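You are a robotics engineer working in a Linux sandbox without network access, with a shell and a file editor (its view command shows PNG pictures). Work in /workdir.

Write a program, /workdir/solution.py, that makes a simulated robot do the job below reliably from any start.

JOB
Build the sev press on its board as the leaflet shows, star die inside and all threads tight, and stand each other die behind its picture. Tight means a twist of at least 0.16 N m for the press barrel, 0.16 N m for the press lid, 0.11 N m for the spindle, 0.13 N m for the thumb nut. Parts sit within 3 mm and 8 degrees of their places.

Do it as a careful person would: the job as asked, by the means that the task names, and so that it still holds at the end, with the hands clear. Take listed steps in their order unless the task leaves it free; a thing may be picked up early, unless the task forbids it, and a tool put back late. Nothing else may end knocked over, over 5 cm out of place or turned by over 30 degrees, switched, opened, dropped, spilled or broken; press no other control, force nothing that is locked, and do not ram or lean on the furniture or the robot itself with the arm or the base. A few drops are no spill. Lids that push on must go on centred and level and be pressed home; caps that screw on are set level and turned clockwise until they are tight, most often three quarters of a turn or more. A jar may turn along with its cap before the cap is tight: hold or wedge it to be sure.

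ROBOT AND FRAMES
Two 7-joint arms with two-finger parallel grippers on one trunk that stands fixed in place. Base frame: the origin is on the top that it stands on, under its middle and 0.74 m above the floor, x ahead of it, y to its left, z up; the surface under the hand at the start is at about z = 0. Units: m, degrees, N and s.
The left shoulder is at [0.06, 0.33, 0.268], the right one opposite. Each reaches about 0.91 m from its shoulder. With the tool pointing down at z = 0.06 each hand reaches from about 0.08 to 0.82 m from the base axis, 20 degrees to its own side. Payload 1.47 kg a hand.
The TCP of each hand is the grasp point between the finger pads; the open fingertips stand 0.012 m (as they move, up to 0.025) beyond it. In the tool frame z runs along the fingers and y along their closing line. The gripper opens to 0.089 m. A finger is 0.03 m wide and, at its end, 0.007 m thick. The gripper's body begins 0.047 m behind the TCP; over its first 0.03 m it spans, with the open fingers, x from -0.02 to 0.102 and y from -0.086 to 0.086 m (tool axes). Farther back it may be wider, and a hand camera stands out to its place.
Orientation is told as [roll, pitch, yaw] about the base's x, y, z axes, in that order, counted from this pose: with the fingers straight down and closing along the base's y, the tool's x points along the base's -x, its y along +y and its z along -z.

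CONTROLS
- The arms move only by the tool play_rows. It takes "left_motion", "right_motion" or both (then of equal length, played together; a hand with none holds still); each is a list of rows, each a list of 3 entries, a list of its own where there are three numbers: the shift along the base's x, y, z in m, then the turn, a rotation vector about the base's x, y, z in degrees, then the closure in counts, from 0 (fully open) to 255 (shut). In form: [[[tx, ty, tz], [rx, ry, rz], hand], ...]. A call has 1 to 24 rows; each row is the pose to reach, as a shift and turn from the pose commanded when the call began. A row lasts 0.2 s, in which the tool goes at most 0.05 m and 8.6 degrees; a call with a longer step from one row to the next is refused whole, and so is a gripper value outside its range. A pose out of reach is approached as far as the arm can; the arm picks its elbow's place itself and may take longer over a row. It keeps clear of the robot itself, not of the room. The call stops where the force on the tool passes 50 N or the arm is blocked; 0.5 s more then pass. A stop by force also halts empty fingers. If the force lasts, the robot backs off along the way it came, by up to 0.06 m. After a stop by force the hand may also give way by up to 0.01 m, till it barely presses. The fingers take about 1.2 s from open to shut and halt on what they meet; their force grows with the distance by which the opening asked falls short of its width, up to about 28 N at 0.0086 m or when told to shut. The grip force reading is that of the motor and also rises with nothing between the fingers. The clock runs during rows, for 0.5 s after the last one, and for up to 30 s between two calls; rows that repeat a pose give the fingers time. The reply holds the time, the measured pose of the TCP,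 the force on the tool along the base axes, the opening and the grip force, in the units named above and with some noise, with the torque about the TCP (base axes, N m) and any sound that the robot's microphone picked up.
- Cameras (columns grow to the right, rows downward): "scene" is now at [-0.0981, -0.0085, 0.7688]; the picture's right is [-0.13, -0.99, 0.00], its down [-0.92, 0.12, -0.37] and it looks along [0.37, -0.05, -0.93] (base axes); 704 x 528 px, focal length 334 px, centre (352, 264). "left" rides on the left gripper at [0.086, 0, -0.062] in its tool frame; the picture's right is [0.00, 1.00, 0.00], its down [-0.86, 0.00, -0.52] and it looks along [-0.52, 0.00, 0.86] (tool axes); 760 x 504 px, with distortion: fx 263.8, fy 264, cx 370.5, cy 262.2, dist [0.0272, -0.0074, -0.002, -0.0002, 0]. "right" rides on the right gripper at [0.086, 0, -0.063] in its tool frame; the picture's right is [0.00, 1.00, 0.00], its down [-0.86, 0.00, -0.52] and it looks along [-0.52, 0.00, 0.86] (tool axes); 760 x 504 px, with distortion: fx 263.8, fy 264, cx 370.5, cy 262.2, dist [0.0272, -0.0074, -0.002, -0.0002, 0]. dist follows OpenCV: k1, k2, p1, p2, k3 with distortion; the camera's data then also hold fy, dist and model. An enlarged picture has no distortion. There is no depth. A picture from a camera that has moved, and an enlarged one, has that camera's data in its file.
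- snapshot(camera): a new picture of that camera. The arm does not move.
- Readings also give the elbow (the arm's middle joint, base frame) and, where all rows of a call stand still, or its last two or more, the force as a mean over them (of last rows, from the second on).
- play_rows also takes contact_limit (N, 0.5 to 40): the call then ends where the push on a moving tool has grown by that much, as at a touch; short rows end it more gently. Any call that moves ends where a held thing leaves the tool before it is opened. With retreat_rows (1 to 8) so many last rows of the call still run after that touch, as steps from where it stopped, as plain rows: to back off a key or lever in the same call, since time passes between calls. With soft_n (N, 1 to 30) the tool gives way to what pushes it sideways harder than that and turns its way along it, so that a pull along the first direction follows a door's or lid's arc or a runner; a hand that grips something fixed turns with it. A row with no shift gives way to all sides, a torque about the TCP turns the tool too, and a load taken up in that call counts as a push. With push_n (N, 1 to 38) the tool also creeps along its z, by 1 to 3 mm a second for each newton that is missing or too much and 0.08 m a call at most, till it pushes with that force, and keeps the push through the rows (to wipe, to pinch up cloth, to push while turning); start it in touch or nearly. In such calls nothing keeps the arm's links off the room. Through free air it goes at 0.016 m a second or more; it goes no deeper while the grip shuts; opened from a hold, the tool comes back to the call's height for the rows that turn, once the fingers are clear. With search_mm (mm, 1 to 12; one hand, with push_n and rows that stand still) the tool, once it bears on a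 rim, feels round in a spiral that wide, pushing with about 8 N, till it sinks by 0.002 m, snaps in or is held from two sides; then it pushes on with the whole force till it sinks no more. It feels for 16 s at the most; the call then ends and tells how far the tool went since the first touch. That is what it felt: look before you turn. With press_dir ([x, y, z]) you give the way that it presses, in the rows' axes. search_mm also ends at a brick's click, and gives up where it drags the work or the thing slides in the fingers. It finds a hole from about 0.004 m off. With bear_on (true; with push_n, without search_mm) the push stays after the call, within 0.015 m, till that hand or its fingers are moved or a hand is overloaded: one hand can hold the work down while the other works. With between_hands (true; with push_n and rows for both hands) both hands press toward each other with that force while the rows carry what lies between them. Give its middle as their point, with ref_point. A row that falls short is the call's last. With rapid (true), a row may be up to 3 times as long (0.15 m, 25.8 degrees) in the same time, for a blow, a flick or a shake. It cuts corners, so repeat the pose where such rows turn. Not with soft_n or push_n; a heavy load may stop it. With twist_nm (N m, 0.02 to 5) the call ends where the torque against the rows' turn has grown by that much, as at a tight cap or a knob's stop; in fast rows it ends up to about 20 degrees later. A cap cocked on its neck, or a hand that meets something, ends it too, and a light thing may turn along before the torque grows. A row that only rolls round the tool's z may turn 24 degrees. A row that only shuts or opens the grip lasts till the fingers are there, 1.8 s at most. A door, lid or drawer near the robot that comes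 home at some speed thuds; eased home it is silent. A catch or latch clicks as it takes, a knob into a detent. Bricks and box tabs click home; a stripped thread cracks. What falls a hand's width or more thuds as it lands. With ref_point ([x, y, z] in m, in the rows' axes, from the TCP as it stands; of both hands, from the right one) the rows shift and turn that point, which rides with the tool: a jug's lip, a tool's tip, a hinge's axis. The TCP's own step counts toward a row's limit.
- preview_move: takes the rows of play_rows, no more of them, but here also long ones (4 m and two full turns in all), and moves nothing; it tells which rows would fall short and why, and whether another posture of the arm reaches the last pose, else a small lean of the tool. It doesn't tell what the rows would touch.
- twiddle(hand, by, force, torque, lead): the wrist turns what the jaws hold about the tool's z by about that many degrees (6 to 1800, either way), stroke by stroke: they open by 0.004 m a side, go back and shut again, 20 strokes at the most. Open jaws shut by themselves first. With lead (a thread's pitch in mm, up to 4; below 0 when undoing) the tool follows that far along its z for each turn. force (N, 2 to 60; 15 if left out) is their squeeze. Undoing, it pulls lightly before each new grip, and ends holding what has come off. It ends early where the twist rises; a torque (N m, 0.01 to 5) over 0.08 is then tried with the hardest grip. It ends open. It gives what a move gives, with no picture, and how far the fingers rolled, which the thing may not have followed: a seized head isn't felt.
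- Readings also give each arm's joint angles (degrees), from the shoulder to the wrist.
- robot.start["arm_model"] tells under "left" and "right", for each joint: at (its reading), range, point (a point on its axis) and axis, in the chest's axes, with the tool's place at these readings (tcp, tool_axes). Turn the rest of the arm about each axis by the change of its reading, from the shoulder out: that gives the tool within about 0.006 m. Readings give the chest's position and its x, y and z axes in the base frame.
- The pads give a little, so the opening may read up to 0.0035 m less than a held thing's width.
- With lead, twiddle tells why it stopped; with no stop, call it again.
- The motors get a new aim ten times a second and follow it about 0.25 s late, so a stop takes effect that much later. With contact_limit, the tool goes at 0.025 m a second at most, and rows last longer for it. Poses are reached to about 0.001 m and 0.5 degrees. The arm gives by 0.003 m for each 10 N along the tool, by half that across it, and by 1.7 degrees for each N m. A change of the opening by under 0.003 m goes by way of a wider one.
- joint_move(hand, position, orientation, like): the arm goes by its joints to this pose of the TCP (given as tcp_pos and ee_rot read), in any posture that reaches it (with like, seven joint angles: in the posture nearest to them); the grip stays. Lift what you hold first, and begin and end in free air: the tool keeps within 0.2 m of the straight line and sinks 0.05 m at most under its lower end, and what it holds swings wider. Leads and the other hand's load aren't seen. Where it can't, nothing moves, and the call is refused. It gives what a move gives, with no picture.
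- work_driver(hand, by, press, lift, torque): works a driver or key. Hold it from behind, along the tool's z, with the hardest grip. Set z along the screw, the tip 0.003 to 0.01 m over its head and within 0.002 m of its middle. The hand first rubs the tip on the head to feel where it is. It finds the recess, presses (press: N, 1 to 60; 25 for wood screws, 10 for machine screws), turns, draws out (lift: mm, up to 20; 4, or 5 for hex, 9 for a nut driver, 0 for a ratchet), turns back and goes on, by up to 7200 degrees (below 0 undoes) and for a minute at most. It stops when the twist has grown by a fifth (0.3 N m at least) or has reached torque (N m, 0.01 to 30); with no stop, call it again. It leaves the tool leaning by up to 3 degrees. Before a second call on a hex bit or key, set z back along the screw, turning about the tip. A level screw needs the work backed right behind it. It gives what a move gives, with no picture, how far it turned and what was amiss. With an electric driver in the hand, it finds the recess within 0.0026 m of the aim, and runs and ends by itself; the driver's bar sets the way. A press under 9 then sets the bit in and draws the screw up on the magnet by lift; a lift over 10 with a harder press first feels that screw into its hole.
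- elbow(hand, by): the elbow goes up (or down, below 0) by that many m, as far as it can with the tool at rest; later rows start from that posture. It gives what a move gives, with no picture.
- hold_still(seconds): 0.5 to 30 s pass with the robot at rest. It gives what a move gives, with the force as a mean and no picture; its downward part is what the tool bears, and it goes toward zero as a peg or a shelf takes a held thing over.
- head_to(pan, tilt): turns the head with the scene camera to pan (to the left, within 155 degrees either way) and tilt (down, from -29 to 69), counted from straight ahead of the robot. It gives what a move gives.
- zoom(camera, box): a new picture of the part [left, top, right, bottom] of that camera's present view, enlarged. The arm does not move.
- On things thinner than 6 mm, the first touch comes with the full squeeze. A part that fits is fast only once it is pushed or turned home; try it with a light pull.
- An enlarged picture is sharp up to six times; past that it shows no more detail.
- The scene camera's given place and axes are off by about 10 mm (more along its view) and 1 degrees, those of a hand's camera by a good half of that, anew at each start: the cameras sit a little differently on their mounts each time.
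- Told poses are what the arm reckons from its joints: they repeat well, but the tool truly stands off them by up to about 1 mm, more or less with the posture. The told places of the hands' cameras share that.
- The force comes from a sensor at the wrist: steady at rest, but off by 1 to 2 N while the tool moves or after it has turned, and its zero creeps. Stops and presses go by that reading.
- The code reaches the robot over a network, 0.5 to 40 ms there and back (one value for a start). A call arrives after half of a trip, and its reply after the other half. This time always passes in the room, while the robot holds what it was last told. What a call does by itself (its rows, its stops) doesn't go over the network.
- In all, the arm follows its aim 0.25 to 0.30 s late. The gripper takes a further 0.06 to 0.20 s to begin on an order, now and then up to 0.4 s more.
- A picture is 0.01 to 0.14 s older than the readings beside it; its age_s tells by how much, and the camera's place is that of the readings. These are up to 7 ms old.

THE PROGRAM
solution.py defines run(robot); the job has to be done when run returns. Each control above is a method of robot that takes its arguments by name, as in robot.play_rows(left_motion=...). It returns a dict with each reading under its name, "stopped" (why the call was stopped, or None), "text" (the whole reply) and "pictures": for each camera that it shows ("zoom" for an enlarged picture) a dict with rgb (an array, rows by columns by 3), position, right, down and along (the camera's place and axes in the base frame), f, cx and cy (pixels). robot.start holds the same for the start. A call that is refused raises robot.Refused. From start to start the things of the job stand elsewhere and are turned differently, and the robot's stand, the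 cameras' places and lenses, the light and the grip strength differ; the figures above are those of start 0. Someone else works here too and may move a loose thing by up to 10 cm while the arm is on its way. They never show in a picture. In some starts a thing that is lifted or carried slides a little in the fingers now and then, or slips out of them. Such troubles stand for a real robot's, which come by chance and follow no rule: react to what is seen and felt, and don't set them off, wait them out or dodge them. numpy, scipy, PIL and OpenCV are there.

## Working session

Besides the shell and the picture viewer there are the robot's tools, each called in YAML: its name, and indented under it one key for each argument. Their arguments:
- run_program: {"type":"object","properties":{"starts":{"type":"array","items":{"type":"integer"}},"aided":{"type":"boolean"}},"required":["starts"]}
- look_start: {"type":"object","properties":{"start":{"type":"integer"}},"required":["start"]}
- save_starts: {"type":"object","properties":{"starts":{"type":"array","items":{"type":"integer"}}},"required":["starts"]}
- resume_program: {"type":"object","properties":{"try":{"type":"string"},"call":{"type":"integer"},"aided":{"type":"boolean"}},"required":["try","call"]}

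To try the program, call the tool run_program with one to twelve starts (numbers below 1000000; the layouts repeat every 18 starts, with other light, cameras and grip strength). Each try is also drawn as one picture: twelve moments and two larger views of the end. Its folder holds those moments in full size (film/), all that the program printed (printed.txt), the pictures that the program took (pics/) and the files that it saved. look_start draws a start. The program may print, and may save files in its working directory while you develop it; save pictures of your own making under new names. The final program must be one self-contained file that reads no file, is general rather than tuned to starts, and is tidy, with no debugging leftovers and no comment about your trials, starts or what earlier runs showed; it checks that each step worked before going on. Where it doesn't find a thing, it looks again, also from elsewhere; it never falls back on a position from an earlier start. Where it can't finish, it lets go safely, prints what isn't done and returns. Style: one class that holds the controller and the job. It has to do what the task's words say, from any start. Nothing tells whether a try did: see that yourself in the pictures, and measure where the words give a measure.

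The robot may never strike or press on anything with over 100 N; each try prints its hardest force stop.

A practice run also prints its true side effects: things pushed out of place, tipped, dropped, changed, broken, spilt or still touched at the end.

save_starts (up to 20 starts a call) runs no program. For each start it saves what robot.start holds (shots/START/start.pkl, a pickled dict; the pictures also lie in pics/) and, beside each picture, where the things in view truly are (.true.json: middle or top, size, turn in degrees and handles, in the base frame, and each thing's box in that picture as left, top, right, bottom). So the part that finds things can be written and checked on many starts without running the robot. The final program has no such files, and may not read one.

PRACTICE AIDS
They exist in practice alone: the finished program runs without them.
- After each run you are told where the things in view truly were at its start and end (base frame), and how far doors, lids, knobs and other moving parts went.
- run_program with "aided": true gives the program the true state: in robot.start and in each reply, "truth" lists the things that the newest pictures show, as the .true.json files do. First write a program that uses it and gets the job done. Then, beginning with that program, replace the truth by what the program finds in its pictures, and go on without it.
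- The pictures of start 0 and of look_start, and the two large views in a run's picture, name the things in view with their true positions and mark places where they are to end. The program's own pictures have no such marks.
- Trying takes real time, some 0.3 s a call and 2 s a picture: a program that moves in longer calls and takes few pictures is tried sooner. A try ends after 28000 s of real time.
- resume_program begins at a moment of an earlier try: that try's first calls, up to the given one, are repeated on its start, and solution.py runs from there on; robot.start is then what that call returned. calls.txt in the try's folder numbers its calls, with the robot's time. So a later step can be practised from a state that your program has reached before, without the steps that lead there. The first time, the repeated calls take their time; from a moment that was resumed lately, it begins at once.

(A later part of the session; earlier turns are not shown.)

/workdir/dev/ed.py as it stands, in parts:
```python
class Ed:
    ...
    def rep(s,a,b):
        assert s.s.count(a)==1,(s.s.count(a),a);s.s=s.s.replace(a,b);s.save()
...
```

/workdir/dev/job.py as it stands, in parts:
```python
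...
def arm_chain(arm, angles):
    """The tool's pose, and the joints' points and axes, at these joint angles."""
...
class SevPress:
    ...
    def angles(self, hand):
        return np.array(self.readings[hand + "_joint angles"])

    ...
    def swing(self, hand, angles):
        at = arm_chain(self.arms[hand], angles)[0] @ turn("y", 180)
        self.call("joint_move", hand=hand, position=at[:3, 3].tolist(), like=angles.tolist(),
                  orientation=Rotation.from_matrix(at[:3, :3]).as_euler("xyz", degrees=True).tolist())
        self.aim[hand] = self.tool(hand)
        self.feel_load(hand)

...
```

```bash
cd /workdir; cat dev/harness.py; cat dev/st.sh; cat dev/rs.sh; cat dev/full.py
```

```text
import sys,os,time,pickle,functools,traceback,glob
import numpy as np,cv2
import job
from job import *
np.set_printoptions(precision=4,suppress=True,linewidth=200)
def ps(a):
    a=np.asarray(a);z=a[:3,2]
    return '(%.1f %.1f %.1f y%.1f t%.1f,%.1f)'%(*(a[:3,3]*1000),yaw_of(a),*np.degrees(np.arcsin(np.clip(z[:2],-1,1))))
def fmt(x):
    if isinstance(x,np.ndarray): return ps(x) if x.shape==(4,4) else (str(x) if x.size<8 else '..')
    if isinstance(x,dict): return 'v%s'%x.get('id') if 'rgb' in x else '{..}'
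    if isinstance(x,(list,tuple)): return '['+' '.join(fmt(y) for y in x[:4])+(' +%d'%(len(x)-4) if len(x)>4 else '')+']'
    if isinstance(x,(float,np.floating)): return '%.4g'%x
    return str(x)
def rundir(r): return glob.glob('/workdir/runs/%03d_*'%r)[0] if isinstance(r,int) else '/workdir/runs/%03d_start%d'%tuple(r)
def angle_between(a,b): return np.degrees(np.arccos(np.clip(a@b,-1,1)))
job.print=lambda *a:log('PRINT',*a)
class Proxy:
    def __init__(s,r,n=0): s._r=r;s.n=n;s.cap=n+(300 if n else 1150);s.h='left';s.start=r.start;s.Refused=r.Refused
    def __getattr__(s,k):
        def f(**kw):
            s.n+=1
            if s.n>s.cap: raise SystemError('too many calls')
            try: r=getattr(s._r,k)(**kw)
            except s.Refused as e: log(f'  #{s.n} {k} REFUSED {e}');raise
            if k in('zoom','snapshot'): return r
            if k=='preview_move':
                if 'every row' not in r['text']: log(f'  #{s.n} preview',r['text'][:130])
                return r
            h=kw.get('hand') or ('left' if 'left_motion' in kw else 'right' if 'right_motion' in kw else getattr(s,'h','left'));s.h=h
            o={a:b for a,b in kw.items() if not a.endswith('_motion') and a not in('hand','like','position','orientation')}
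            m=kw.get(h+'_motion');extra=[l for l in r['text'].split('\n') if not l.startswith(('clock','left_','right_','chest','head pan','left joints allow','right joints allow'))]
            log(f"  #{s.n} t{r['clock']} {k[:5]} {h[0]}{len(m) if m else ''} {o or ''} p{np.round(np.array(r[h+'_tcp_pos'])*1000,1).tolist()} r{r[h+'_ee_rot']} F{r.get(h+'_mean force',r[h+'_contact_force'])} Tz{r[h+'_ft_torque'][2]} w{r[h+'_grip_width']*1000:.1f}/{r[h+'_gripper_force']} q{[round(x) for x in r[h+'_joint angles']]}",*extra)
            return r
        return f
OUT=None;T0=time.time()
def log(*a): print(*a,file=OUT,flush=True)
QUIET={'at_hand','put_in','on_table','painted','haunts','way_out','measure_table','obstacles','forget','shut','shunned','holds','outlook','ways_to_grip','travel_cheaply','overviews','views_around','unexplained','strays','measure_lying','home_of','search_lying','call','arm_model','tool','angles','opening','solids','play','move','lift','grip','hand_skin','clearance','follow','in_reach','route','homes','occluders','look','park','go_home','rise','look_at','ranked','locate','grips','place','riders','grasps','headroom','seats','over','height','twist','steer','views_of','travel','parking','overhand','swing','sighting','persist','centre_on','feel_load','work','build'}
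STATE=['aim','closure','lens','mount','head','correction','things','held','slot','built','arms']
class Dev(SevPress):
    def __init__(s,robot,resume=None):
        global OUT;OUT=open('out.txt','w');os.makedirs('v',exist_ok=True);s.nv=0;s.depth=0
        if resume is None: SevPress.__init__(s,Proxy(robot))
        else:
            s.__dict__.update(pickle.load(open(rundir(resume[0])+'/cp_%d.pkl'%resume[1],'rb')));s.robot=Proxy(robot,resume[1])
            s.last_seen={k:v if v.ndim==2 else pose(v) for k,v in s.last_seen.items()}
        s.truth={t['name']:t for t in robot.start.get('truth',[])}
    def checkpoint(s,tag=''):
        d={k:v for k,v in s.__dict__.items() if k not in('robot','depth')};d['readings']={k:v for k,v in s.readings.items() if k!='pictures'}
        pickle.dump(d,open('cp_%d.pkl'%s.robot.n,'wb'));log('CHECKPOINT',s.robot.n,tag,'real %.0f'%(time.time()-T0))
    def look(s,*a,**k):
        v=SevPress.look(s,*a,**k);s.nv+=1;v['id']=s.robot.n
        for t in s.readings.get('truth',[]) or []: s.truth[t['name']]=t
        d={k:x for k,x in v.items() if k!='rgb'};d.update(joints={h:s.angles(h) for h in HANDS},table=s.table,home=s.home,slots=s.slots,things=dict(s.things),held=dict(s.held),truth=dict(s.truth))
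        pickle.dump(d,open('v/%d.pkl'%v['id'],'wb'))
        return v
    def tr(s,*names):
        for n in names:
            t=s.truth.get({'board':'press board'}.get(n,n))
            at=s.things.get(n)
            for h,(m,w) in s.held.items():
                if m==n: at=s.tool(h)@w
            log('    TRUTH',n,ps(at) if at is not None else None,t and {k:v for k,v in t.items() if k not in('name','size','box','boxes')})
    def report(s):
        for n,at in s.things.items():
            t=s.truth.get({'board':'press board','leaflet':'sev press leaflet'}.get(n,n))
            log('   ',n,ps(at),(t['centre'],t['yaw'],t['tilt'],t['foot_top_z']) if t else '')
def wrapm(name,f):
    @functools.wraps(f)
    def g(s,*a,**k):
        n0=s.robot.n;leaf=name in('measure','search','adjust')
        if not leaf: log(' '*s.depth+'>',name,*[fmt(x) for x in a],*[f'{p}={fmt(x)}' for p,x in k.items()])
        s.depth+=1
        try: r=f(s,*a,**k)
        finally: s.depth-=1
        if leaf: log(' '*s.depth+'=',name,*[fmt(x) for x in a[:3]],'->',fmt(r))
        elif r is not None: log(' '*s.depth+'<',name,fmt(r))
        return r
    return g
for name,f in list(vars(SevPress).items()):
    if callable(f) and not isinstance(f,staticmethod) and not name.startswith('_') and name not in QUIET: setattr(Dev,name,wrapm(name,f))
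_detect=job.detect
def detect_logged(view,shape,*a):
    r=_detect(view,shape,*a)
    if r and OUT and r[0]>0.4: log('      detect',fmt(view),[n for n,m in MODELS.items() if m is shape][0],fmt(r))
    return r
job.detect=detect_logged
def guarded(f):
    def g(robot):
        try: f(robot)
        except Exception: log(traceback.format_exc());print(traceback.format_exc()[-600:])
        log('real %.0f'%(time.time()-T0))
    return g
def loadview(run,i):
    d=rundir(run);v=pickle.load(open(f'{d}/v/{i}.pkl','rb'))
    ids=sorted(int(os.path.basename(p)[:-4]) for p in glob.glob(d+'/v/*.pkl'));pics=sorted(glob.glob(d+'/pics/*_zoom.png'),key=lambda p:int(os.path.basename(p).split('_')[0]))
    v['rgb']=cv2.imread(pics[ids.index(i)-len(ids)])[...,::-1].copy();return v
#!/bin/bash
for d in /workdir/runs/$(printf %03d $1)_*; do echo "== $(basename $d) $(grep 'TROUBLE\|CHECKPOINT.*\(trouble\|failed\)\|PRINT\|^[A-Za-z]*Error\|^real\|REFUSED\|out of reach,' $d/out.txt | sed 's/CHECKPOINT//; s/ real [0-9]*$//; s/press //; s/ die//; s/PRINT The is built.*/DONE/; s/TROUBLE //; s/LookupError//; s/.*out of reach,.*/short/; s/.*REFUSED.*/refused/; s/ out of the fingers//' | uniq -c | sed 's/^ *1 //; s/^ *//' | tr '\n' ';')"; done
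#!/bin/bash
for d in /workdir/runs/$(printf %03d $1)_*; do echo "== $(basename $d)"; grep 'TROUBLE\|^FOUND\|^RESULT\|^SLIP\|CHECKPOINT.*\(dropped\|trouble\|failed\)\|^real\|REFUSED\|> hand_over\|> pick_up\|> drag\|> set_down\|> examine\|PRINT\|^[A-Za-z]*Error' $d/out.txt | sed 's/CHECKPOINT//; s/ real [0-9]*$//; s/press //; s/LookupError//; s/^ *> //; s/^examine.*/ex/; s/^pick_up.*/pick/; s/TROUBLE.*slipped out.*/slipped/; s/ trouble$//; s/PRINT The is built.*/DONE/; s/^FOUND [a-z ]* err/FOUND/; s/  */ /g' | uniq -c | sed 's/^ *1 //; s/^ *//' | tr '\n' ';' | sed 's/;SLIP/\n SLIP/g'; echo; done
import sys; sys.path.insert(0,'/workdir/dev')
from harness import *
class Full(Dev):
    def prepare(s):
        Dev.prepare(s);s.report();s.checkpoint('prepared')
    def take(s,name,*a):
        h=Dev.take(s,name,*a);s.tr(name);return h
    def check_hold(s,h):
        w=s.held[h][1];SevPress.check_hold(s,h)
        if s.held[h][1] is not w: log('    SLID',s.held[h][0],np.round(step_between(w,s.held[h][1])*[1000,1000,1000,57,57,57],1))
    def insert(s,hand,seat):
        n=s.held[hand][0];s.tr(n);Dev.insert(s,hand,seat);log('    height',round(s.height(hand,seat),1))
    def fit(s,name):
        try: Dev.fit(s,name)
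        except Exception as e:
            log('TROUBLE',name,repr(e));log(traceback.format_exc() if type(e) not in(LookupError,RuntimeError) else '');s.checkpoint('trouble')
            for c in (s.robot.h,'scene'): s.look(c)
            s.tr(name);raise
        s.tr(name,'board');s.built.append(name);s.checkpoint(name);s.built.pop()
    def build(s):
        try: SevPress.build(s)
        except Exception:
            log(traceback.format_exc());s.checkpoint('failed');raise
@guarded
def run(robot):
    s=Full(robot);s.work();s.look('scene');s.tr(*s.truth)
```

```bash
cd /workdir; sed -n 178,240p runs/043_start79/out.txt | cut -c1-240
```

```text
  #92 t133.9 play_ r4 {'contact_limit': 6} p[236.8, -380.2, 45.5] r[0.1, -0.3, -57.1] F[0.1, 0.02, -0.14] Tz0.0 w64.0/0.0 q[61, -12, -67, 158, 156, -28, 74]
  #93 t135.4 play_ r2  p[236.8, -380.2, 45.6] r[0.1, -0.3, -57.1] F[0.04, 0.05, 0.15] Tz0.0 w50.3/26.7 q[61, -12, -67, 158, 156, -29, 74]
   < seize [right (0.0 0.0 19.7 y-120.0 t-0.0,-0.0)]
   = measure v94 star die (237.9 -380.9 25.2 y-117.0 t0.0,-0.0) -> [(237.3 -381.2 25.4 y-117.2 t0.0,0.1) 0.9238]
   > lift_off right star die (-0.3 -0.2 20.1 y-119.9 t-0.2,0.1)
  #95 t137.6 play_ r8  p[236.6, -380.0, 75.0] r[0.1, -0.3, -57.1] F[0.01, 0.07, -0.41] Tz-0.01 w50.3/27.6 q[52, -20, -55, 158, 152, -37, 78]
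    = measure v96 star die (237.2 -381.0 55.0 y-117.2 t0.0,0.1) -> [(237.2 -381.0 55.0 y-117.2 t0.1,0.1) 0.9238]
  < take right
    TRUTH star die (237.1 -380.9 54.9 y-117.2 t-0.0,0.1) {'centre': [0.237, -0.38, 0.055], 'yaw': -118.0, 'tilt': 0, 'foot_top_z': [0.054, 0.057]}
 < fetch right
 > install right
  > bring right
   > ways_up right
   < ways_up <generator object SevPress.ways_up at 0x7f6fd770cf40>
  #98 t144.8 play_ r9  p[300.6, -397.7, 349.8] r[0.1, -0.3, -57.1] F[0.2, 0.1, -0.8] Tz0.0 w50.3/27.4 q[55, -28, -46, 114, 160, -86, 71]
  #99 t146.1 joint r  p[422.3, -514.1, 384.8] r[8.6, -40.1, -45.1] F[0.0, -0.2, -0.2] Tz-0.02 w50.3/27.6 q[40, -28, -37, 116, 134, -57, 58]
  #100 t147.4 joint r  p[503.4, -567.0, 501.7] r[-39.8, -67.4, 17.6] F[0.2, -0.1, -0.2] Tz-0.04 w50.3/27.9 q[28, -29, -30, 118, 108, -30, 47]
  #101 joint_move REFUSED it found no way there; nothing moved
  #102 joint_move REFUSED it found no way there; nothing moved
  #103 joint_move REFUSED it found no way there; nothing moved
  #104 joint_move REFUSED it found no way there; nothing moved
TROUBLE star die LookupError("the right hand can't reach the place of the star die")

CHECKPOINT 104 trouble real 213
    TRUTH star die (521.4 -575.7 496.1 y-98.1 t-60.2,23.5) {'centre': [0.521, -0.575, 0.497], 'yaw': -98.0, 'tilt': 73, 'foot_top_z': [0.462, 0.531]}
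> let_go
  #107 t149.6 play_ r8 {'contact_limit': 6} p[503.4, -566.3, 532.8] r[-39.8, -67.5, 17.6] F[0.03, 0.01, -0.51] Tz0.01 w50.3/27.1 q[35, -29, -34, 110, 114, -35, 38]
 > set_down right
  > ways_up right
  < ways_up <generator object SevPress.ways_up at 0x7f6fd770ebc0>
  #108 t152.1 joint r  p[376.6, -661.3, 571.2] r[-71.7, -43.8, 20.3] F[0.4, -0.1, -0.8] Tz-0.03 w50.3/27.5 q[22, -29, -27, 113, 96, -56, 32]
  #109 t153.5 joint r  p[453.5, -630.1, 656.6] r[-94.3, -24.9, 56.1] F[0.3, -0.2, 0.0] Tz-0.02 w50.3/27.6 q[13, -30, -22, 116, 76, -29, 26]
  #110 t154.6 joint r  p[478.9, -586.3, 695.2] r[-97.7, 4.2, 65.7] F[0.4, 0.0, 0.0] Tz-0.03 w50.3/27.4 q[4, -31, -17, 118, 56, -14, 20]
  #111 t155.9 joint r  p[539.5, -479.0, 642.8] r[-85.4, 4.8, 94.3] F[0.5, 0.1, 0.0] Tz-0.01 w50.3/26.9 q[5, -31, -18, 118, 57, 15, 19]
  #112 t157.3 joint r  p[504.0, -416.0, 495.7] r[-43.7, 25.4, 130.6] F[0.1, 0.2, 0.3] Tz-0.01 w50.3/27.3 q[-10, -32, -9, 122, 28, 50, 10]
  #113 t158.8 joint r  p[340.7, -460.2, 349.8] r[0.2, -0.1, 155.0] F[-0.1, -0.2, -0.1] Tz0.0 w50.3/27.0 q[-24, -32, 0, 126, 0, 86, 0]
  #115 t163.0 play_ r18  p[438.8, -438.9, 65.2] r[0.0, -0.1, 162.2] F[0.24, -0.23, -0.35] Tz0.01 w50.3/27.7 q[-19, 3, 3, 144, 0, 33, 2]
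  #116 t165.9 play_ r12 {'contact_limit': 3} p[439.4, -439.6, 23.0] r[0.0, -0.1, 162.2] F[0.07, 0.11, -0.32] Tz-0.01 w50.3/27.5 q[-19, 10, 3, 145, -1, 25, 2]
  #117 t167.2 play_ r2  p[439.4, -439.6, 23.0] r[0.0, -0.1, 162.2] F[0.06, 0.16, -0.05] Tz-0.01 w62.5/0.1 q[-19, 10, 3, 145, -1, 25, 2]
  #118 t170.0 play_ r11  p[440.5, -439.5, 93.5] r[0.0, -0.1, 162.2] F[-0.11, 0.05, -0.19] Tz-0.01 w62.5/0.2 q[-19, -1, 3, 143, 0, 38, 2]
> fit star die
 > fetch star die
  > hunt star die
   > examine star die [ 0.4396 -0.4398  0.015 ] 0.09
  #119 t171.5 play_ r2  p[440.5, -439.5, 93.4] r[0.0, -0.1, 162.2] F[-0.07, 0.08, -0.09] Tz-0.01 w79.5/0.1 q[-19, -1, 3, 143, 0, 38, 2]
  #121 t173.9 play_ r9  p[438.5, -439.2, 175.1] r[0.1, 0.0, 150.2] F[-0.07, 0.17, -0.17] Tz-0.01 w79.5/0.0 q[-20, -11, 4, 138, 1, 53, 13]
  #124 t177.5 play_ r15  p[438.6, -439.1, 174.8] r[-0.2, -0.1, -120.0] F[-0.12, 0.2, -0.04] Tz0.0 w79.5/0.1 q[-11, -10, -5, 137, -1, 53, -75]
  #127 t182.9 play_ r24  p[438.4, -439.4, 174.9] r[-0.4, -0.1, 59.8] F[-0.2, 0.2, -0.3] Tz0.0 w79.5/0.1 q[-30, -11, 14, 138, 3, 53, 101]
  #128 t184.1 play_ r3  p[438.5, -439.1, 174.8] r[-0.3, -0.1, 60.0] F[-0.09, 0.2, -0.25] Tz0.0 w79.5/0.1 q[-30, -11, 14, 138, 3, 53, 101]
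   < examine [0.8927 (439.6 -439.8 1.3 y41.0 t0.9,-0.5) [ 0.4402 -0.4402  0.0147]]
FOUND star die err [ 0.6 -0.8 -0.5] tilt 0 true 0 z2 
CHECKPOINT 129 found real 257
  > pick_up star die
  #130 t192.8 play_ r2  p[438.4, -439.1, 174.8] r[-0.3, -0.1, 60.0] F[-0.15, 0.17, -0.06] Tz0.0 w68.4/0.0 q[-30, -11, 14, 138, 3, 53, 101]
  #132 t197.6 play_ r21  p[438.4, -439.4, 101.9] r[-0.2, 0.1, 160.9] F[0.22, -0.01, -0.13] Tz-0.01 w68.4/0.0 q[-20, -3, 4, 143, 1, 40, 2]
   = measure v133 star die (439.6 -439.8 1.5 y41.0 t0.0,0.0) -> [(439.9 -439.9 1.9 y41.0 t0.0,-0.0) 0.9434]
  #134 t198.6 play_ r2  p[438.4, -439.4, 101.9] r[-0.2, 0.1, 160.9] F[0.07, 0.05, 0.12] Tz-0.01 w68.4/0.2 q[-20, -3, 4, 143, 1, 40, 2]
   > close_in right star die (0.0 0.0 20.0 y-60.0 t0.0,0.0) 50.8
  #135 t203.1 play_ r20 {'contact_limit': 6} p[439.2, -439.2, 20.6] r[-0.2, 0.1, 160.9] F[-0.21, -0.07, 0.07] Tz0.0 w68.4/0.1 q[-19, 11, 3, 145, -1, 24, 4]
  #136 t205.2 play_ r2  p[440.4, -439.3, 22.8] r[0.0, 0.3, 161.3] F[-0.49, -0.28, 3.29] Tz0.02 w50.3/27.6 q[-19, 10, 3, 145, -1, 25, 4]
   > lift_off right star die (0.0 0.0 20.0 y-60.0 t0.0,0.0)
  #137 t207.3 play_ r8  p[440.0, -438.9, 50.7] r[0.0, 0.2, 161.2] F[-0.23, -0.17, -0.39] Tz0.0 w50.3/27.5 q[-19, 5, 3, 145, -1, 30, 3]
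    = measure v138 star die (440.5 -439.5 30.9 y41.2 t-0.2,0.1) -> [(439.7 -438.9 29.2 y41.2 t0.1,0.0) 0.9327]
```

```bash
cd /workdir/dev; python3 - <<'E'
from ed import Ed
e=Ed('e')
e.rep('''        start = self.angles(hand)
        bends_over = start[5] * angles[5] < 0
        if hand not in self.held or not bends_over:
            with contextlib.suppress(self.robot.Refused):
                return self.swing(hand, angles)
        for share, bend in ((0.17, -58), (0.33, -30), (0.5, -15), (0.5, 15), (0.75, 50)):
            midway = start + share * (angles - start)
            midway[5] = bend * np.sign(angles[5]) if bends_over else midway[5]
            if arm_chain(self.arms[hand], midway)[0][2, 3] > 0.27:
                with contextlib.suppress(self.robot.Refused):
                    self.swing(hand, midway)
        self.swing(hand, angles)
''','''        for _ in range(2):
            start = self.angles(hand)
            bends_over = start[5] * angles[5] < 0
            if hand not in self.held or not bends_over:
                with contextlib.suppress(self.robot.Refused):
                    return self.swing(hand, angles)
            for share, bend in ((0.17, -58), (0.33, -30), (0.5, -15), (0.5, 15), (0.75, 50)):
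                midway = start + share * (angles - start)
                midway[5] = bend * np.sign(angles[5]) if bends_over else midway[5]
                if arm_chain(self.arms[hand], midway)[0][2, 3] > 0.27:
                    with contextlib.suppress(self.robot.Refused):
                        self.swing(hand, midway)
        self.swing(hand, angles)
''')
E
sed -i "s/QUIET={'at_hand',/QUIET={'ways_up','at_hand',/" harness.py; cd ..; cat src/a_geometry.py src/b_models.py
```

```text
"""Builds the sev press on its board, as its leaflet shows, with two arms.

Every thing of the job has a small model (edges, solids, colours). The models are found in the
pictures by colour and then fitted to the edges. The cameras are calibrated on the board. Each part
is measured where it stands, again in the fingers, and once more where it was put.

Poses are 4 x 4 matrices in the base frame, in metres; the models are written in millimetres.
"""
import collections
import contextlib
import itertools

import cv2
import numpy as np
from scipy.optimize import least_squares
from scipy.spatial.transform import Rotation

MM = 0.001
UP = np.array([0.0, 0.0, 1.0])


# ---------------------------------------------------------------- poses

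def pose(place=(0, 0, 0), axes=np.eye(3)):
    result = np.eye(4)
    result[:3, :3], result[:3, 3] = axes, place
    return result


def shift(x=0.0, y=0.0, z=0.0):
    return pose((x, y, z))


def turn(axis, degrees):
    return pose(axes=Rotation.from_euler(axis, degrees, degrees=True).as_matrix())


def inverse(a):
    return pose(-a[:3, :3].T @ a[:3, 3], a[:3, :3].T)


def carry(a, points):
    return points @ a[:3, :3].T + a[:3, 3]


def nudged(a, step):
    """The pose shifted by step[:3] and turned about its own origin by step[3:] (radians)."""
    return pose(a[:3, 3] + step[:3], Rotation.from_rotvec(step[3:]).as_matrix() @ a[:3, :3])


def step_between(a, b):
    """The step that nudges pose a to pose b."""
    return np.r_[b[:3, 3] - a[:3, 3], Rotation.from_matrix(b[:3, :3] @ a[:3, :3].T).as_rotvec()]


def wrap(degrees, period=360):
    return (degrees + period / 2) % period - period / 2


def yaw_of(a):
    return np.degrees(np.arctan2(a[1, 0], a[0, 0]))


def pointing_down(place, yaw):
    """The tool's pose with its fingers straight down."""
    return pose(place) @ turn("z", yaw) @ turn("y", 180)


def tool_yaw(a):
    return wrap(yaw_of(a) + 180)


# ---------------------------------------------------------------- models
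# An edge is an array of samples (point, tangent). A solid is (pose, half sizes, bore), a box where
# the bore is None and else a cylinder or tube about its z.

def circle(radius, z, x=0.0, y=0.0, count=40):
    a = (np.arange(count) + 0.5) * 2 * np.pi / count
    return np.c_[(x + radius * np.cos(a)) * MM, (y + radius * np.sin(a)) * MM, np.full(count, z * MM),
                 -np.sin(a), np.cos(a), np.zeros(count)]


def line(a, b, count):
    a, b = np.array(a, float) * MM, np.array(b, float) * MM
    along = (np.arange(count)[:, None] + 1.0) / (count + 1)
    return np.c_[a + along * (b - a), np.tile((b - a) / np.linalg.norm(b - a), (count, 1))]


def polygon(corners, z, spacing):
    corners = [np.r_[c, z] for c in corners]
    return np.vstack([line(a, b, max(1, round(np.linalg.norm(b - a) / spacing)))
                      for a, b in zip(corners, corners[1:] + corners[:1])])


def rectangle(length, width, z, spacing, x=0.0, y=0.0):
    signs = ((-1, -1), (1, -1), (1, 1), (-1, 1))
    return polygon([(x + i * length / 2, y + j * width / 2) for i, j in signs], z, spacing)


def around(radius, count, first=0.0):
    return [(radius * np.cos(a), radius * np.sin(a)) for a in np.radians(first + np.arange(count) * 360 / count)]


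def hexagon(across, z, x=0.0):
    return polygon([(x + i, j) for i, j in around(across / np.sqrt(3), 6)], z, 5)


def moved(a, edges):
    return np.c_[carry(a, edges[:, :3]), edges[:, 3:] @ a[:3, :3].T]


def box(x, y, z):
    """A box between these bounds."""
    bounds = np.array([x, y, z], float) * MM
    return pose(bounds.mean(1)), np.abs(bounds[:, 1] - bounds[:, 0]) / 2, None


def tube(radius, z, bore=0.0, x=0.0, y=0.0):
    return (shift(x * MM, y * MM, (z[0] + z[1]) / 2 * MM),
            np.array([radius, radius, (z[1] - z[0]) / 2]) * MM, bore * MM)


def model(edges, solids, paint=(), limbs=(), period=0, tilts=180):
    """paint: (colour, samples) to find it by; limbs: (radius, from z, to z) of its round walls;
    period: the turn about z after which it looks the same, 0 if it is round; tilts: 90 if both its ends look alike."""
    skin = np.vstack([skin_of(solid) for solid in solids])
    middle = (skin.min(0) + skin.max(0)) / 2
    core = np.vstack([core_of(solid) for solid in solids])
    return dict(edges=np.vstack(edges), solids=solids, limbs=limbs, period=period, tilts=tilts, skin=skin, core=core, middle=middle,
                paint=[(colour, np.vstack(samples)[:, :3]) for colour, samples in paint],
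                radius=np.linalg.norm(skin - middle, axis=1).max())


def skin_of(solid, spacing=0.012):
    """Points spread over a solid's outside."""
    at, half, bore = solid
    grid = [np.linspace(-h, h, 2 + int(2 * h / spacing)) for h in half]
    if bore is None:
        points = np.array(list(itertools.product(*grid)))
        points = points[(np.abs(points) > half - 1e-9).any(1)]
    else:
        points = np.array([(x, y, z) for x, y in around(half[0], 12) for z in grid[2]])
    return carry(at, points)


def core_of(solid):
    """Points spread through a solid's inside."""
    at, half, bore = solid
    count = 2 + round(np.sqrt(np.prod(np.sort(half)[1:])) / 0.0012)
    u, v, w = ((0.5 + np.arange(count)[:, None] * [0.8192, 0.6710, 0.5497]) % 1).T
    inner = np.maximum(half - 0.001, 0)
    if bore is None:
        return carry(at, (2 * np.c_[u, v, w] - 1) * inner)
    radius = np.sqrt(bore ** 2 + u * (inner[0] ** 2 - bore ** 2))
    return carry(at, np.c_[radius * np.cos(2 * np.pi * v), radius * np.sin(2 * np.pi * v), (2 * w - 1) * inner[2]])


def convex_pieces(solid):
    """The corners of convex pieces that make up a solid."""
    at, half, bore = solid
    if not bore:
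        return [skin_of(solid, 0.05)]
    rim = around(1, 16)
    return [carry(at, np.array([(r * x, r * y, z) for x, y in pair for r in (bore, half[0]) for z in (-half[2], half[2])]))
            for pair in zip(rim, rim[1:] + rim[:1])]


def rod(a, b, radius):
    """A cylinder between two points."""
    axes = Rotation.align_vectors([b - a], [UP])[0].as_matrix()
    return pose((a + b) / 2, axes), np.array([radius, radius, np.linalg.norm(b - a) / 2 + radius]), 0.0


def distance(solids, points):
    """How far points are outside the nearest of these solids; below 0 within one."""
    nearest = np.full(points.shape[:-1], np.inf)
    for at, half, bore in solids:
        local = (points - at[:3, 3]) @ at[:3, :3]
        if bore is None:
            out = np.abs(local) - half
        else:
            r = np.hypot(local[..., 0], local[..., 1])
            out = np.stack([np.maximum(r - half[0], bore - r if bore else -1), np.abs(local[..., 2]) - half[2]], -1)
        nearest = np.minimum(nearest, np.linalg.norm(np.maximum(out, 0), axis=-1) + np.minimum(out.max(-1), 0))
    return nearest


def placed(at, solids):
    return [(at @ a, half, bore) for a, half, bore in solids]


def holes(radius, middles, z, count):
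    return np.vstack([circle(radius, z, x, y, count) for x, y in middles])


def die_pattern(name, z):
    """The outlines of a die's holes on its face at z; y is up when it stands."""
    if name == "three hole die":
        return holes(4.5, around(11, 3, 90), z, 16)
    if name == "coarse die":
        return holes(3, [(0, 0)] + around(13, 6), z, 10)
    if name == "fine die":
        return holes(1.1, [(0, 0)] + around(6, 6) + around(11.5, 12) + around(17, 18), z, 4)
    if name == "ribbon die":
        return np.vstack([rectangle(30, 2.4, z, 2.5, y=y) for y in (-7, 7)])
    return polygon([c for pair in zip(around(9, 6), around(4, 6, 30)) for c in pair], z, 2.5)


def die_model(pattern=()):
    return model([circle(25.4, -1.5, count=56), circle(25.4, 1.5, count=56), *pattern], [tube(25.4, (-1.5, 1.5))],
                 paint=[("warm", [circle(20, 0, count=12)]), ("table", [circle(33, 0, count=12)])],
                 period=60 if pattern else 0, tilts=90)


def leaflet_model():
    lean = shift(y=-0.0965) @ turn("x", 63)
    margins = [line((-200, 4, 0), (200, 4, 0), 14)] + [line((x, 0, 0), (x, 280, 0), 6) for x in (-204, 204)]
    beside = [line((-200, -112, 0), (200, -112, 0), 14)] + [line((x, -100, 0), (x, -70, 40), 4) for x in (-226, 226)]
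    behind = [box((-210, 210), (-90 + z / 2, 96), (0, z)) for z in range(30, 266, 45)]
    return model([moved(lean, rectangle(420, 297, 0, 12, y=148.5))],
                 placed(lean, [box((-210, 210), (0, 297), (-4, 0))]) + behind,
                 paint=[("grey", [moved(lean, m) for m in margins]), ("table", beside)], period=360)


SPARE_DIES = ("fine die", "coarse die", "ribbon die", "three hole die")
PICTURES = [(x, y) for y in (14.9, -42.1) for x in (25, 92)]
SLOTS = [(x, y + 25.1) for x, y in PICTURES]
POCKET = -65
STANDING = turn("x", 90)

MODELS = {
    "board": model(
        [rectangle(260, 130, 24, 8), hexagon(60.1, 24, POCKET), holes(17.2, PICTURES, 24, 24)]
        + [rectangle(45.5, 3.9, 24, 5, x, y) for x, y in SLOTS],
        [box((-130, 130), (-65, 65), (0, 16)), box((-130, -100), (-65, 65), (16, 24)), box((-30, 130), (-65, 65), (16, 24)),
         box((-100, -30), (30, 65), (16, 24)), box((-100, -30), (-65, -30), (16, 24))],
        paint=[("warm", [rectangle(236, 106, 24, 35)]), ("bright", [holes(9, PICTURES, 24, 4)]),
               ("table", [rectangle(300, 170, 15, 45)])], period=360),
    "leaflet": leaflet_model(),
    "die holder": model(
        [rectangle(220, 70, 18, 6)], [box((-110, 110), (-35, 35), (0, 18))],
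        paint=[("warm", [rectangle(204, 54, 18, 25)]), ("table", [rectangle(254, 104, 12, 30)])], period=180),
    "parts holder": model(
        [rectangle(80, 150, 12, 5), circle(12, 40, y=40, count=16)],
        [box((-40, 40), (-75, 75), (0, 12)), tube(12, (12, 40), 5.5, y=40), tube(16.5, (12, 24), y=-40)],
        paint=[("warm", [rectangle(64, 134, 12, 20)]), ("brass", [circle(17, 26, y=-40, count=8)]),
               ("table", [rectangle(110, 180, 8, 25)])], period=360),
    "cross handle": model(
        [rectangle(52.2, 22.2, 11.8, 3), rectangle(8.9, 8.9, 11.8, 1.5)]
        + [line((-26, y, 3.8), (26, y, 3.8), 10) for y in (-11.1, 11.1)]
        + [rectangle(35, 21, z, 6, x) for x in (-44, 44) for z in (0.6, 15.4)],
        [box((-26, 26), (-11, 11), (4, 11.7)), box((-61.5, -26.5), (-10.5, 10.5), (0.6, 15.4)),
         box((26.5, 61.5), (-10.5, 10.5), (0.6, 15.4))],
        paint=[("red", [rectangle(24, 8, 12, 12, x) for x in (-44, 44)]), ("brass", [rectangle(40, 14, 11, 14)]),
               ("table", [rectangle(144, 46, 8, 20)])], period=180, tilts=90),
    "press barrel": model(
        [circle(22.8, 93.6, count=56), circle(25, 95, count=40), circle(25.8, 1, count=40)],
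        [tube(25.7, (1, 93.6), 22.9), tube(24.8, (0, 95), 24.4)], limbs=[(25.9, 14, 82)],
        paint=[("warm", [circle(24, 94, count=12)]), ("warm", [line((0, 0, 0), (0, 0, 70), 6)]),
               ("table", [circle(38, 90, count=16), circle(38, 5, count=16)])], tilts=90),
    "die ring": model(
        [hexagon(59, 20), hexagon(59, 0), circle(27.5, 20), circle(21, 3), circle(21, 0)],
        [tube(29.5, (0, 20), 27.3), tube(29.5, (0, 3), 21)],
        paint=[("warm", [circle(28.5, 18, count=12)]), ("table", [circle(6, 8, count=4)]),
               ("table", [circle(46, 10, count=16)])], period=60),
    "press lid": model(
        [circle(30, 15.7, count=56), circle(30, 0), circle(12.2, 27.8, count=20), circle(6.8, 27.8, count=16),
         circle(5.3, 26, count=20), circle(27, 0), circle(5.3, 12, count=16)],
        [tube(30, (0, 12), 26.5), tube(30, (12, 15.7), 5.3), tube(12.2, (15.7, 26), 5.3), tube(12.2, (26, 27.8), 6.8)], limbs=[(30, 2, 14)],
        paint=[("shiny", [circle(24, 14, count=12), circle(14, 16, count=8)]), ("table", [circle(42, 9, count=16)])]),
    "piston": model(
        [circle(22.1, 7.8, count=56), circle(22.1, 0, count=24), circle(6, 73, count=16), circle(7, 71.9, count=16)],
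        [tube(22.1, (0, 7.8)), tube(7, (7.8, 71.9))], limbs=[(7, 12, 68)],
        paint=[("grey", [circle(15, 8, count=12)]), ("table", [circle(32, 5, count=16)])]),
    "thumb nut": model(
        [circle(12.5, 15.6), circle(8, 19.6, count=24), circle(12.5, 0), circle(4.4, 0, count=16)],
        [tube(12.5, (0, 15.6)), tube(8, (15.6, 19.6))], limbs=[(12.5, 2, 14)],
        paint=[("shiny", [circle(5, 18, count=6)]), ("table", [circle(26, 10, count=16)])]),
    "spindle": model(
        [circle(10.6, 82), circle(10.6, 70), circle(2.2, 100, count=12), circle(2.6, 0, count=16), circle(4.8, 22, count=12)],
        [tube(2.6, (0, 1.4)), tube(3.9, (1.4, 22)), tube(4.8, (22, 70)), tube(10.6, (70, 82)), box((-4, 4), (-4, 4), (82, 88)),
         tube(2.9, (88, 99))], limbs=[(10.7, 71, 81), (4.85, 24, 68), (3.9, 3, 20), (2.9, 90, 99)],
        paint=[("grey", [circle(6, 80, count=6)]), ("table", [circle(20, 78, count=12)])]),
    "star die": die_model([die_pattern("star die", 1.5)]),
    **{name: die_model() for name in SPARE_DIES},
}
SQUARE = model([rectangle(8, 8, 82, 1), rectangle(8, 8, 88, 1), rectangle(6.2, 6.2, 89, 1.5)]
               + [line((x, y, 82), (x, y, 88), 6) for x, y in around(5.6, 4, 45)], MODELS["spindle"]["solids"][3:], period=90)


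def finger_tip(opening):
    """How far the fingertips stand beyond the TCP: they swing on links 55 mm long."""
    return np.sqrt(0.055 ** 2 - (opening / 2 - 0.009) ** 2) - 0.030


def hand_solids(opening):
    """The gripper and its camera in the tool's frame."""
    tip, y = finger_tip(opening) / MM, opening / 2 / MM
    solids = [box((-20, 20), (-62 - y * 0.54, 62 + y * 0.54), (-77, -42)), box((-42, 42), (-60, 60), (-170, -60))]
    for side in (-1, 1):
        solids += [box((-15, 15), (side * y, side * (y + 7)), (tip - 18, tip)),
                   box((-15, 15), (side * y, side * (y + 13)), (tip - 42, tip - 18)),
                   box((-18, 18), (side * y, side * (y + 22)), (tip - 56, tip - 42)),
                   box((-18, 18), (side * y, side * (y + 38)), (tip - 72, tip - 56))]
    return solids


CAMERA_SOLID = box((40, 102), (-25, 25), (-110, -47))
```

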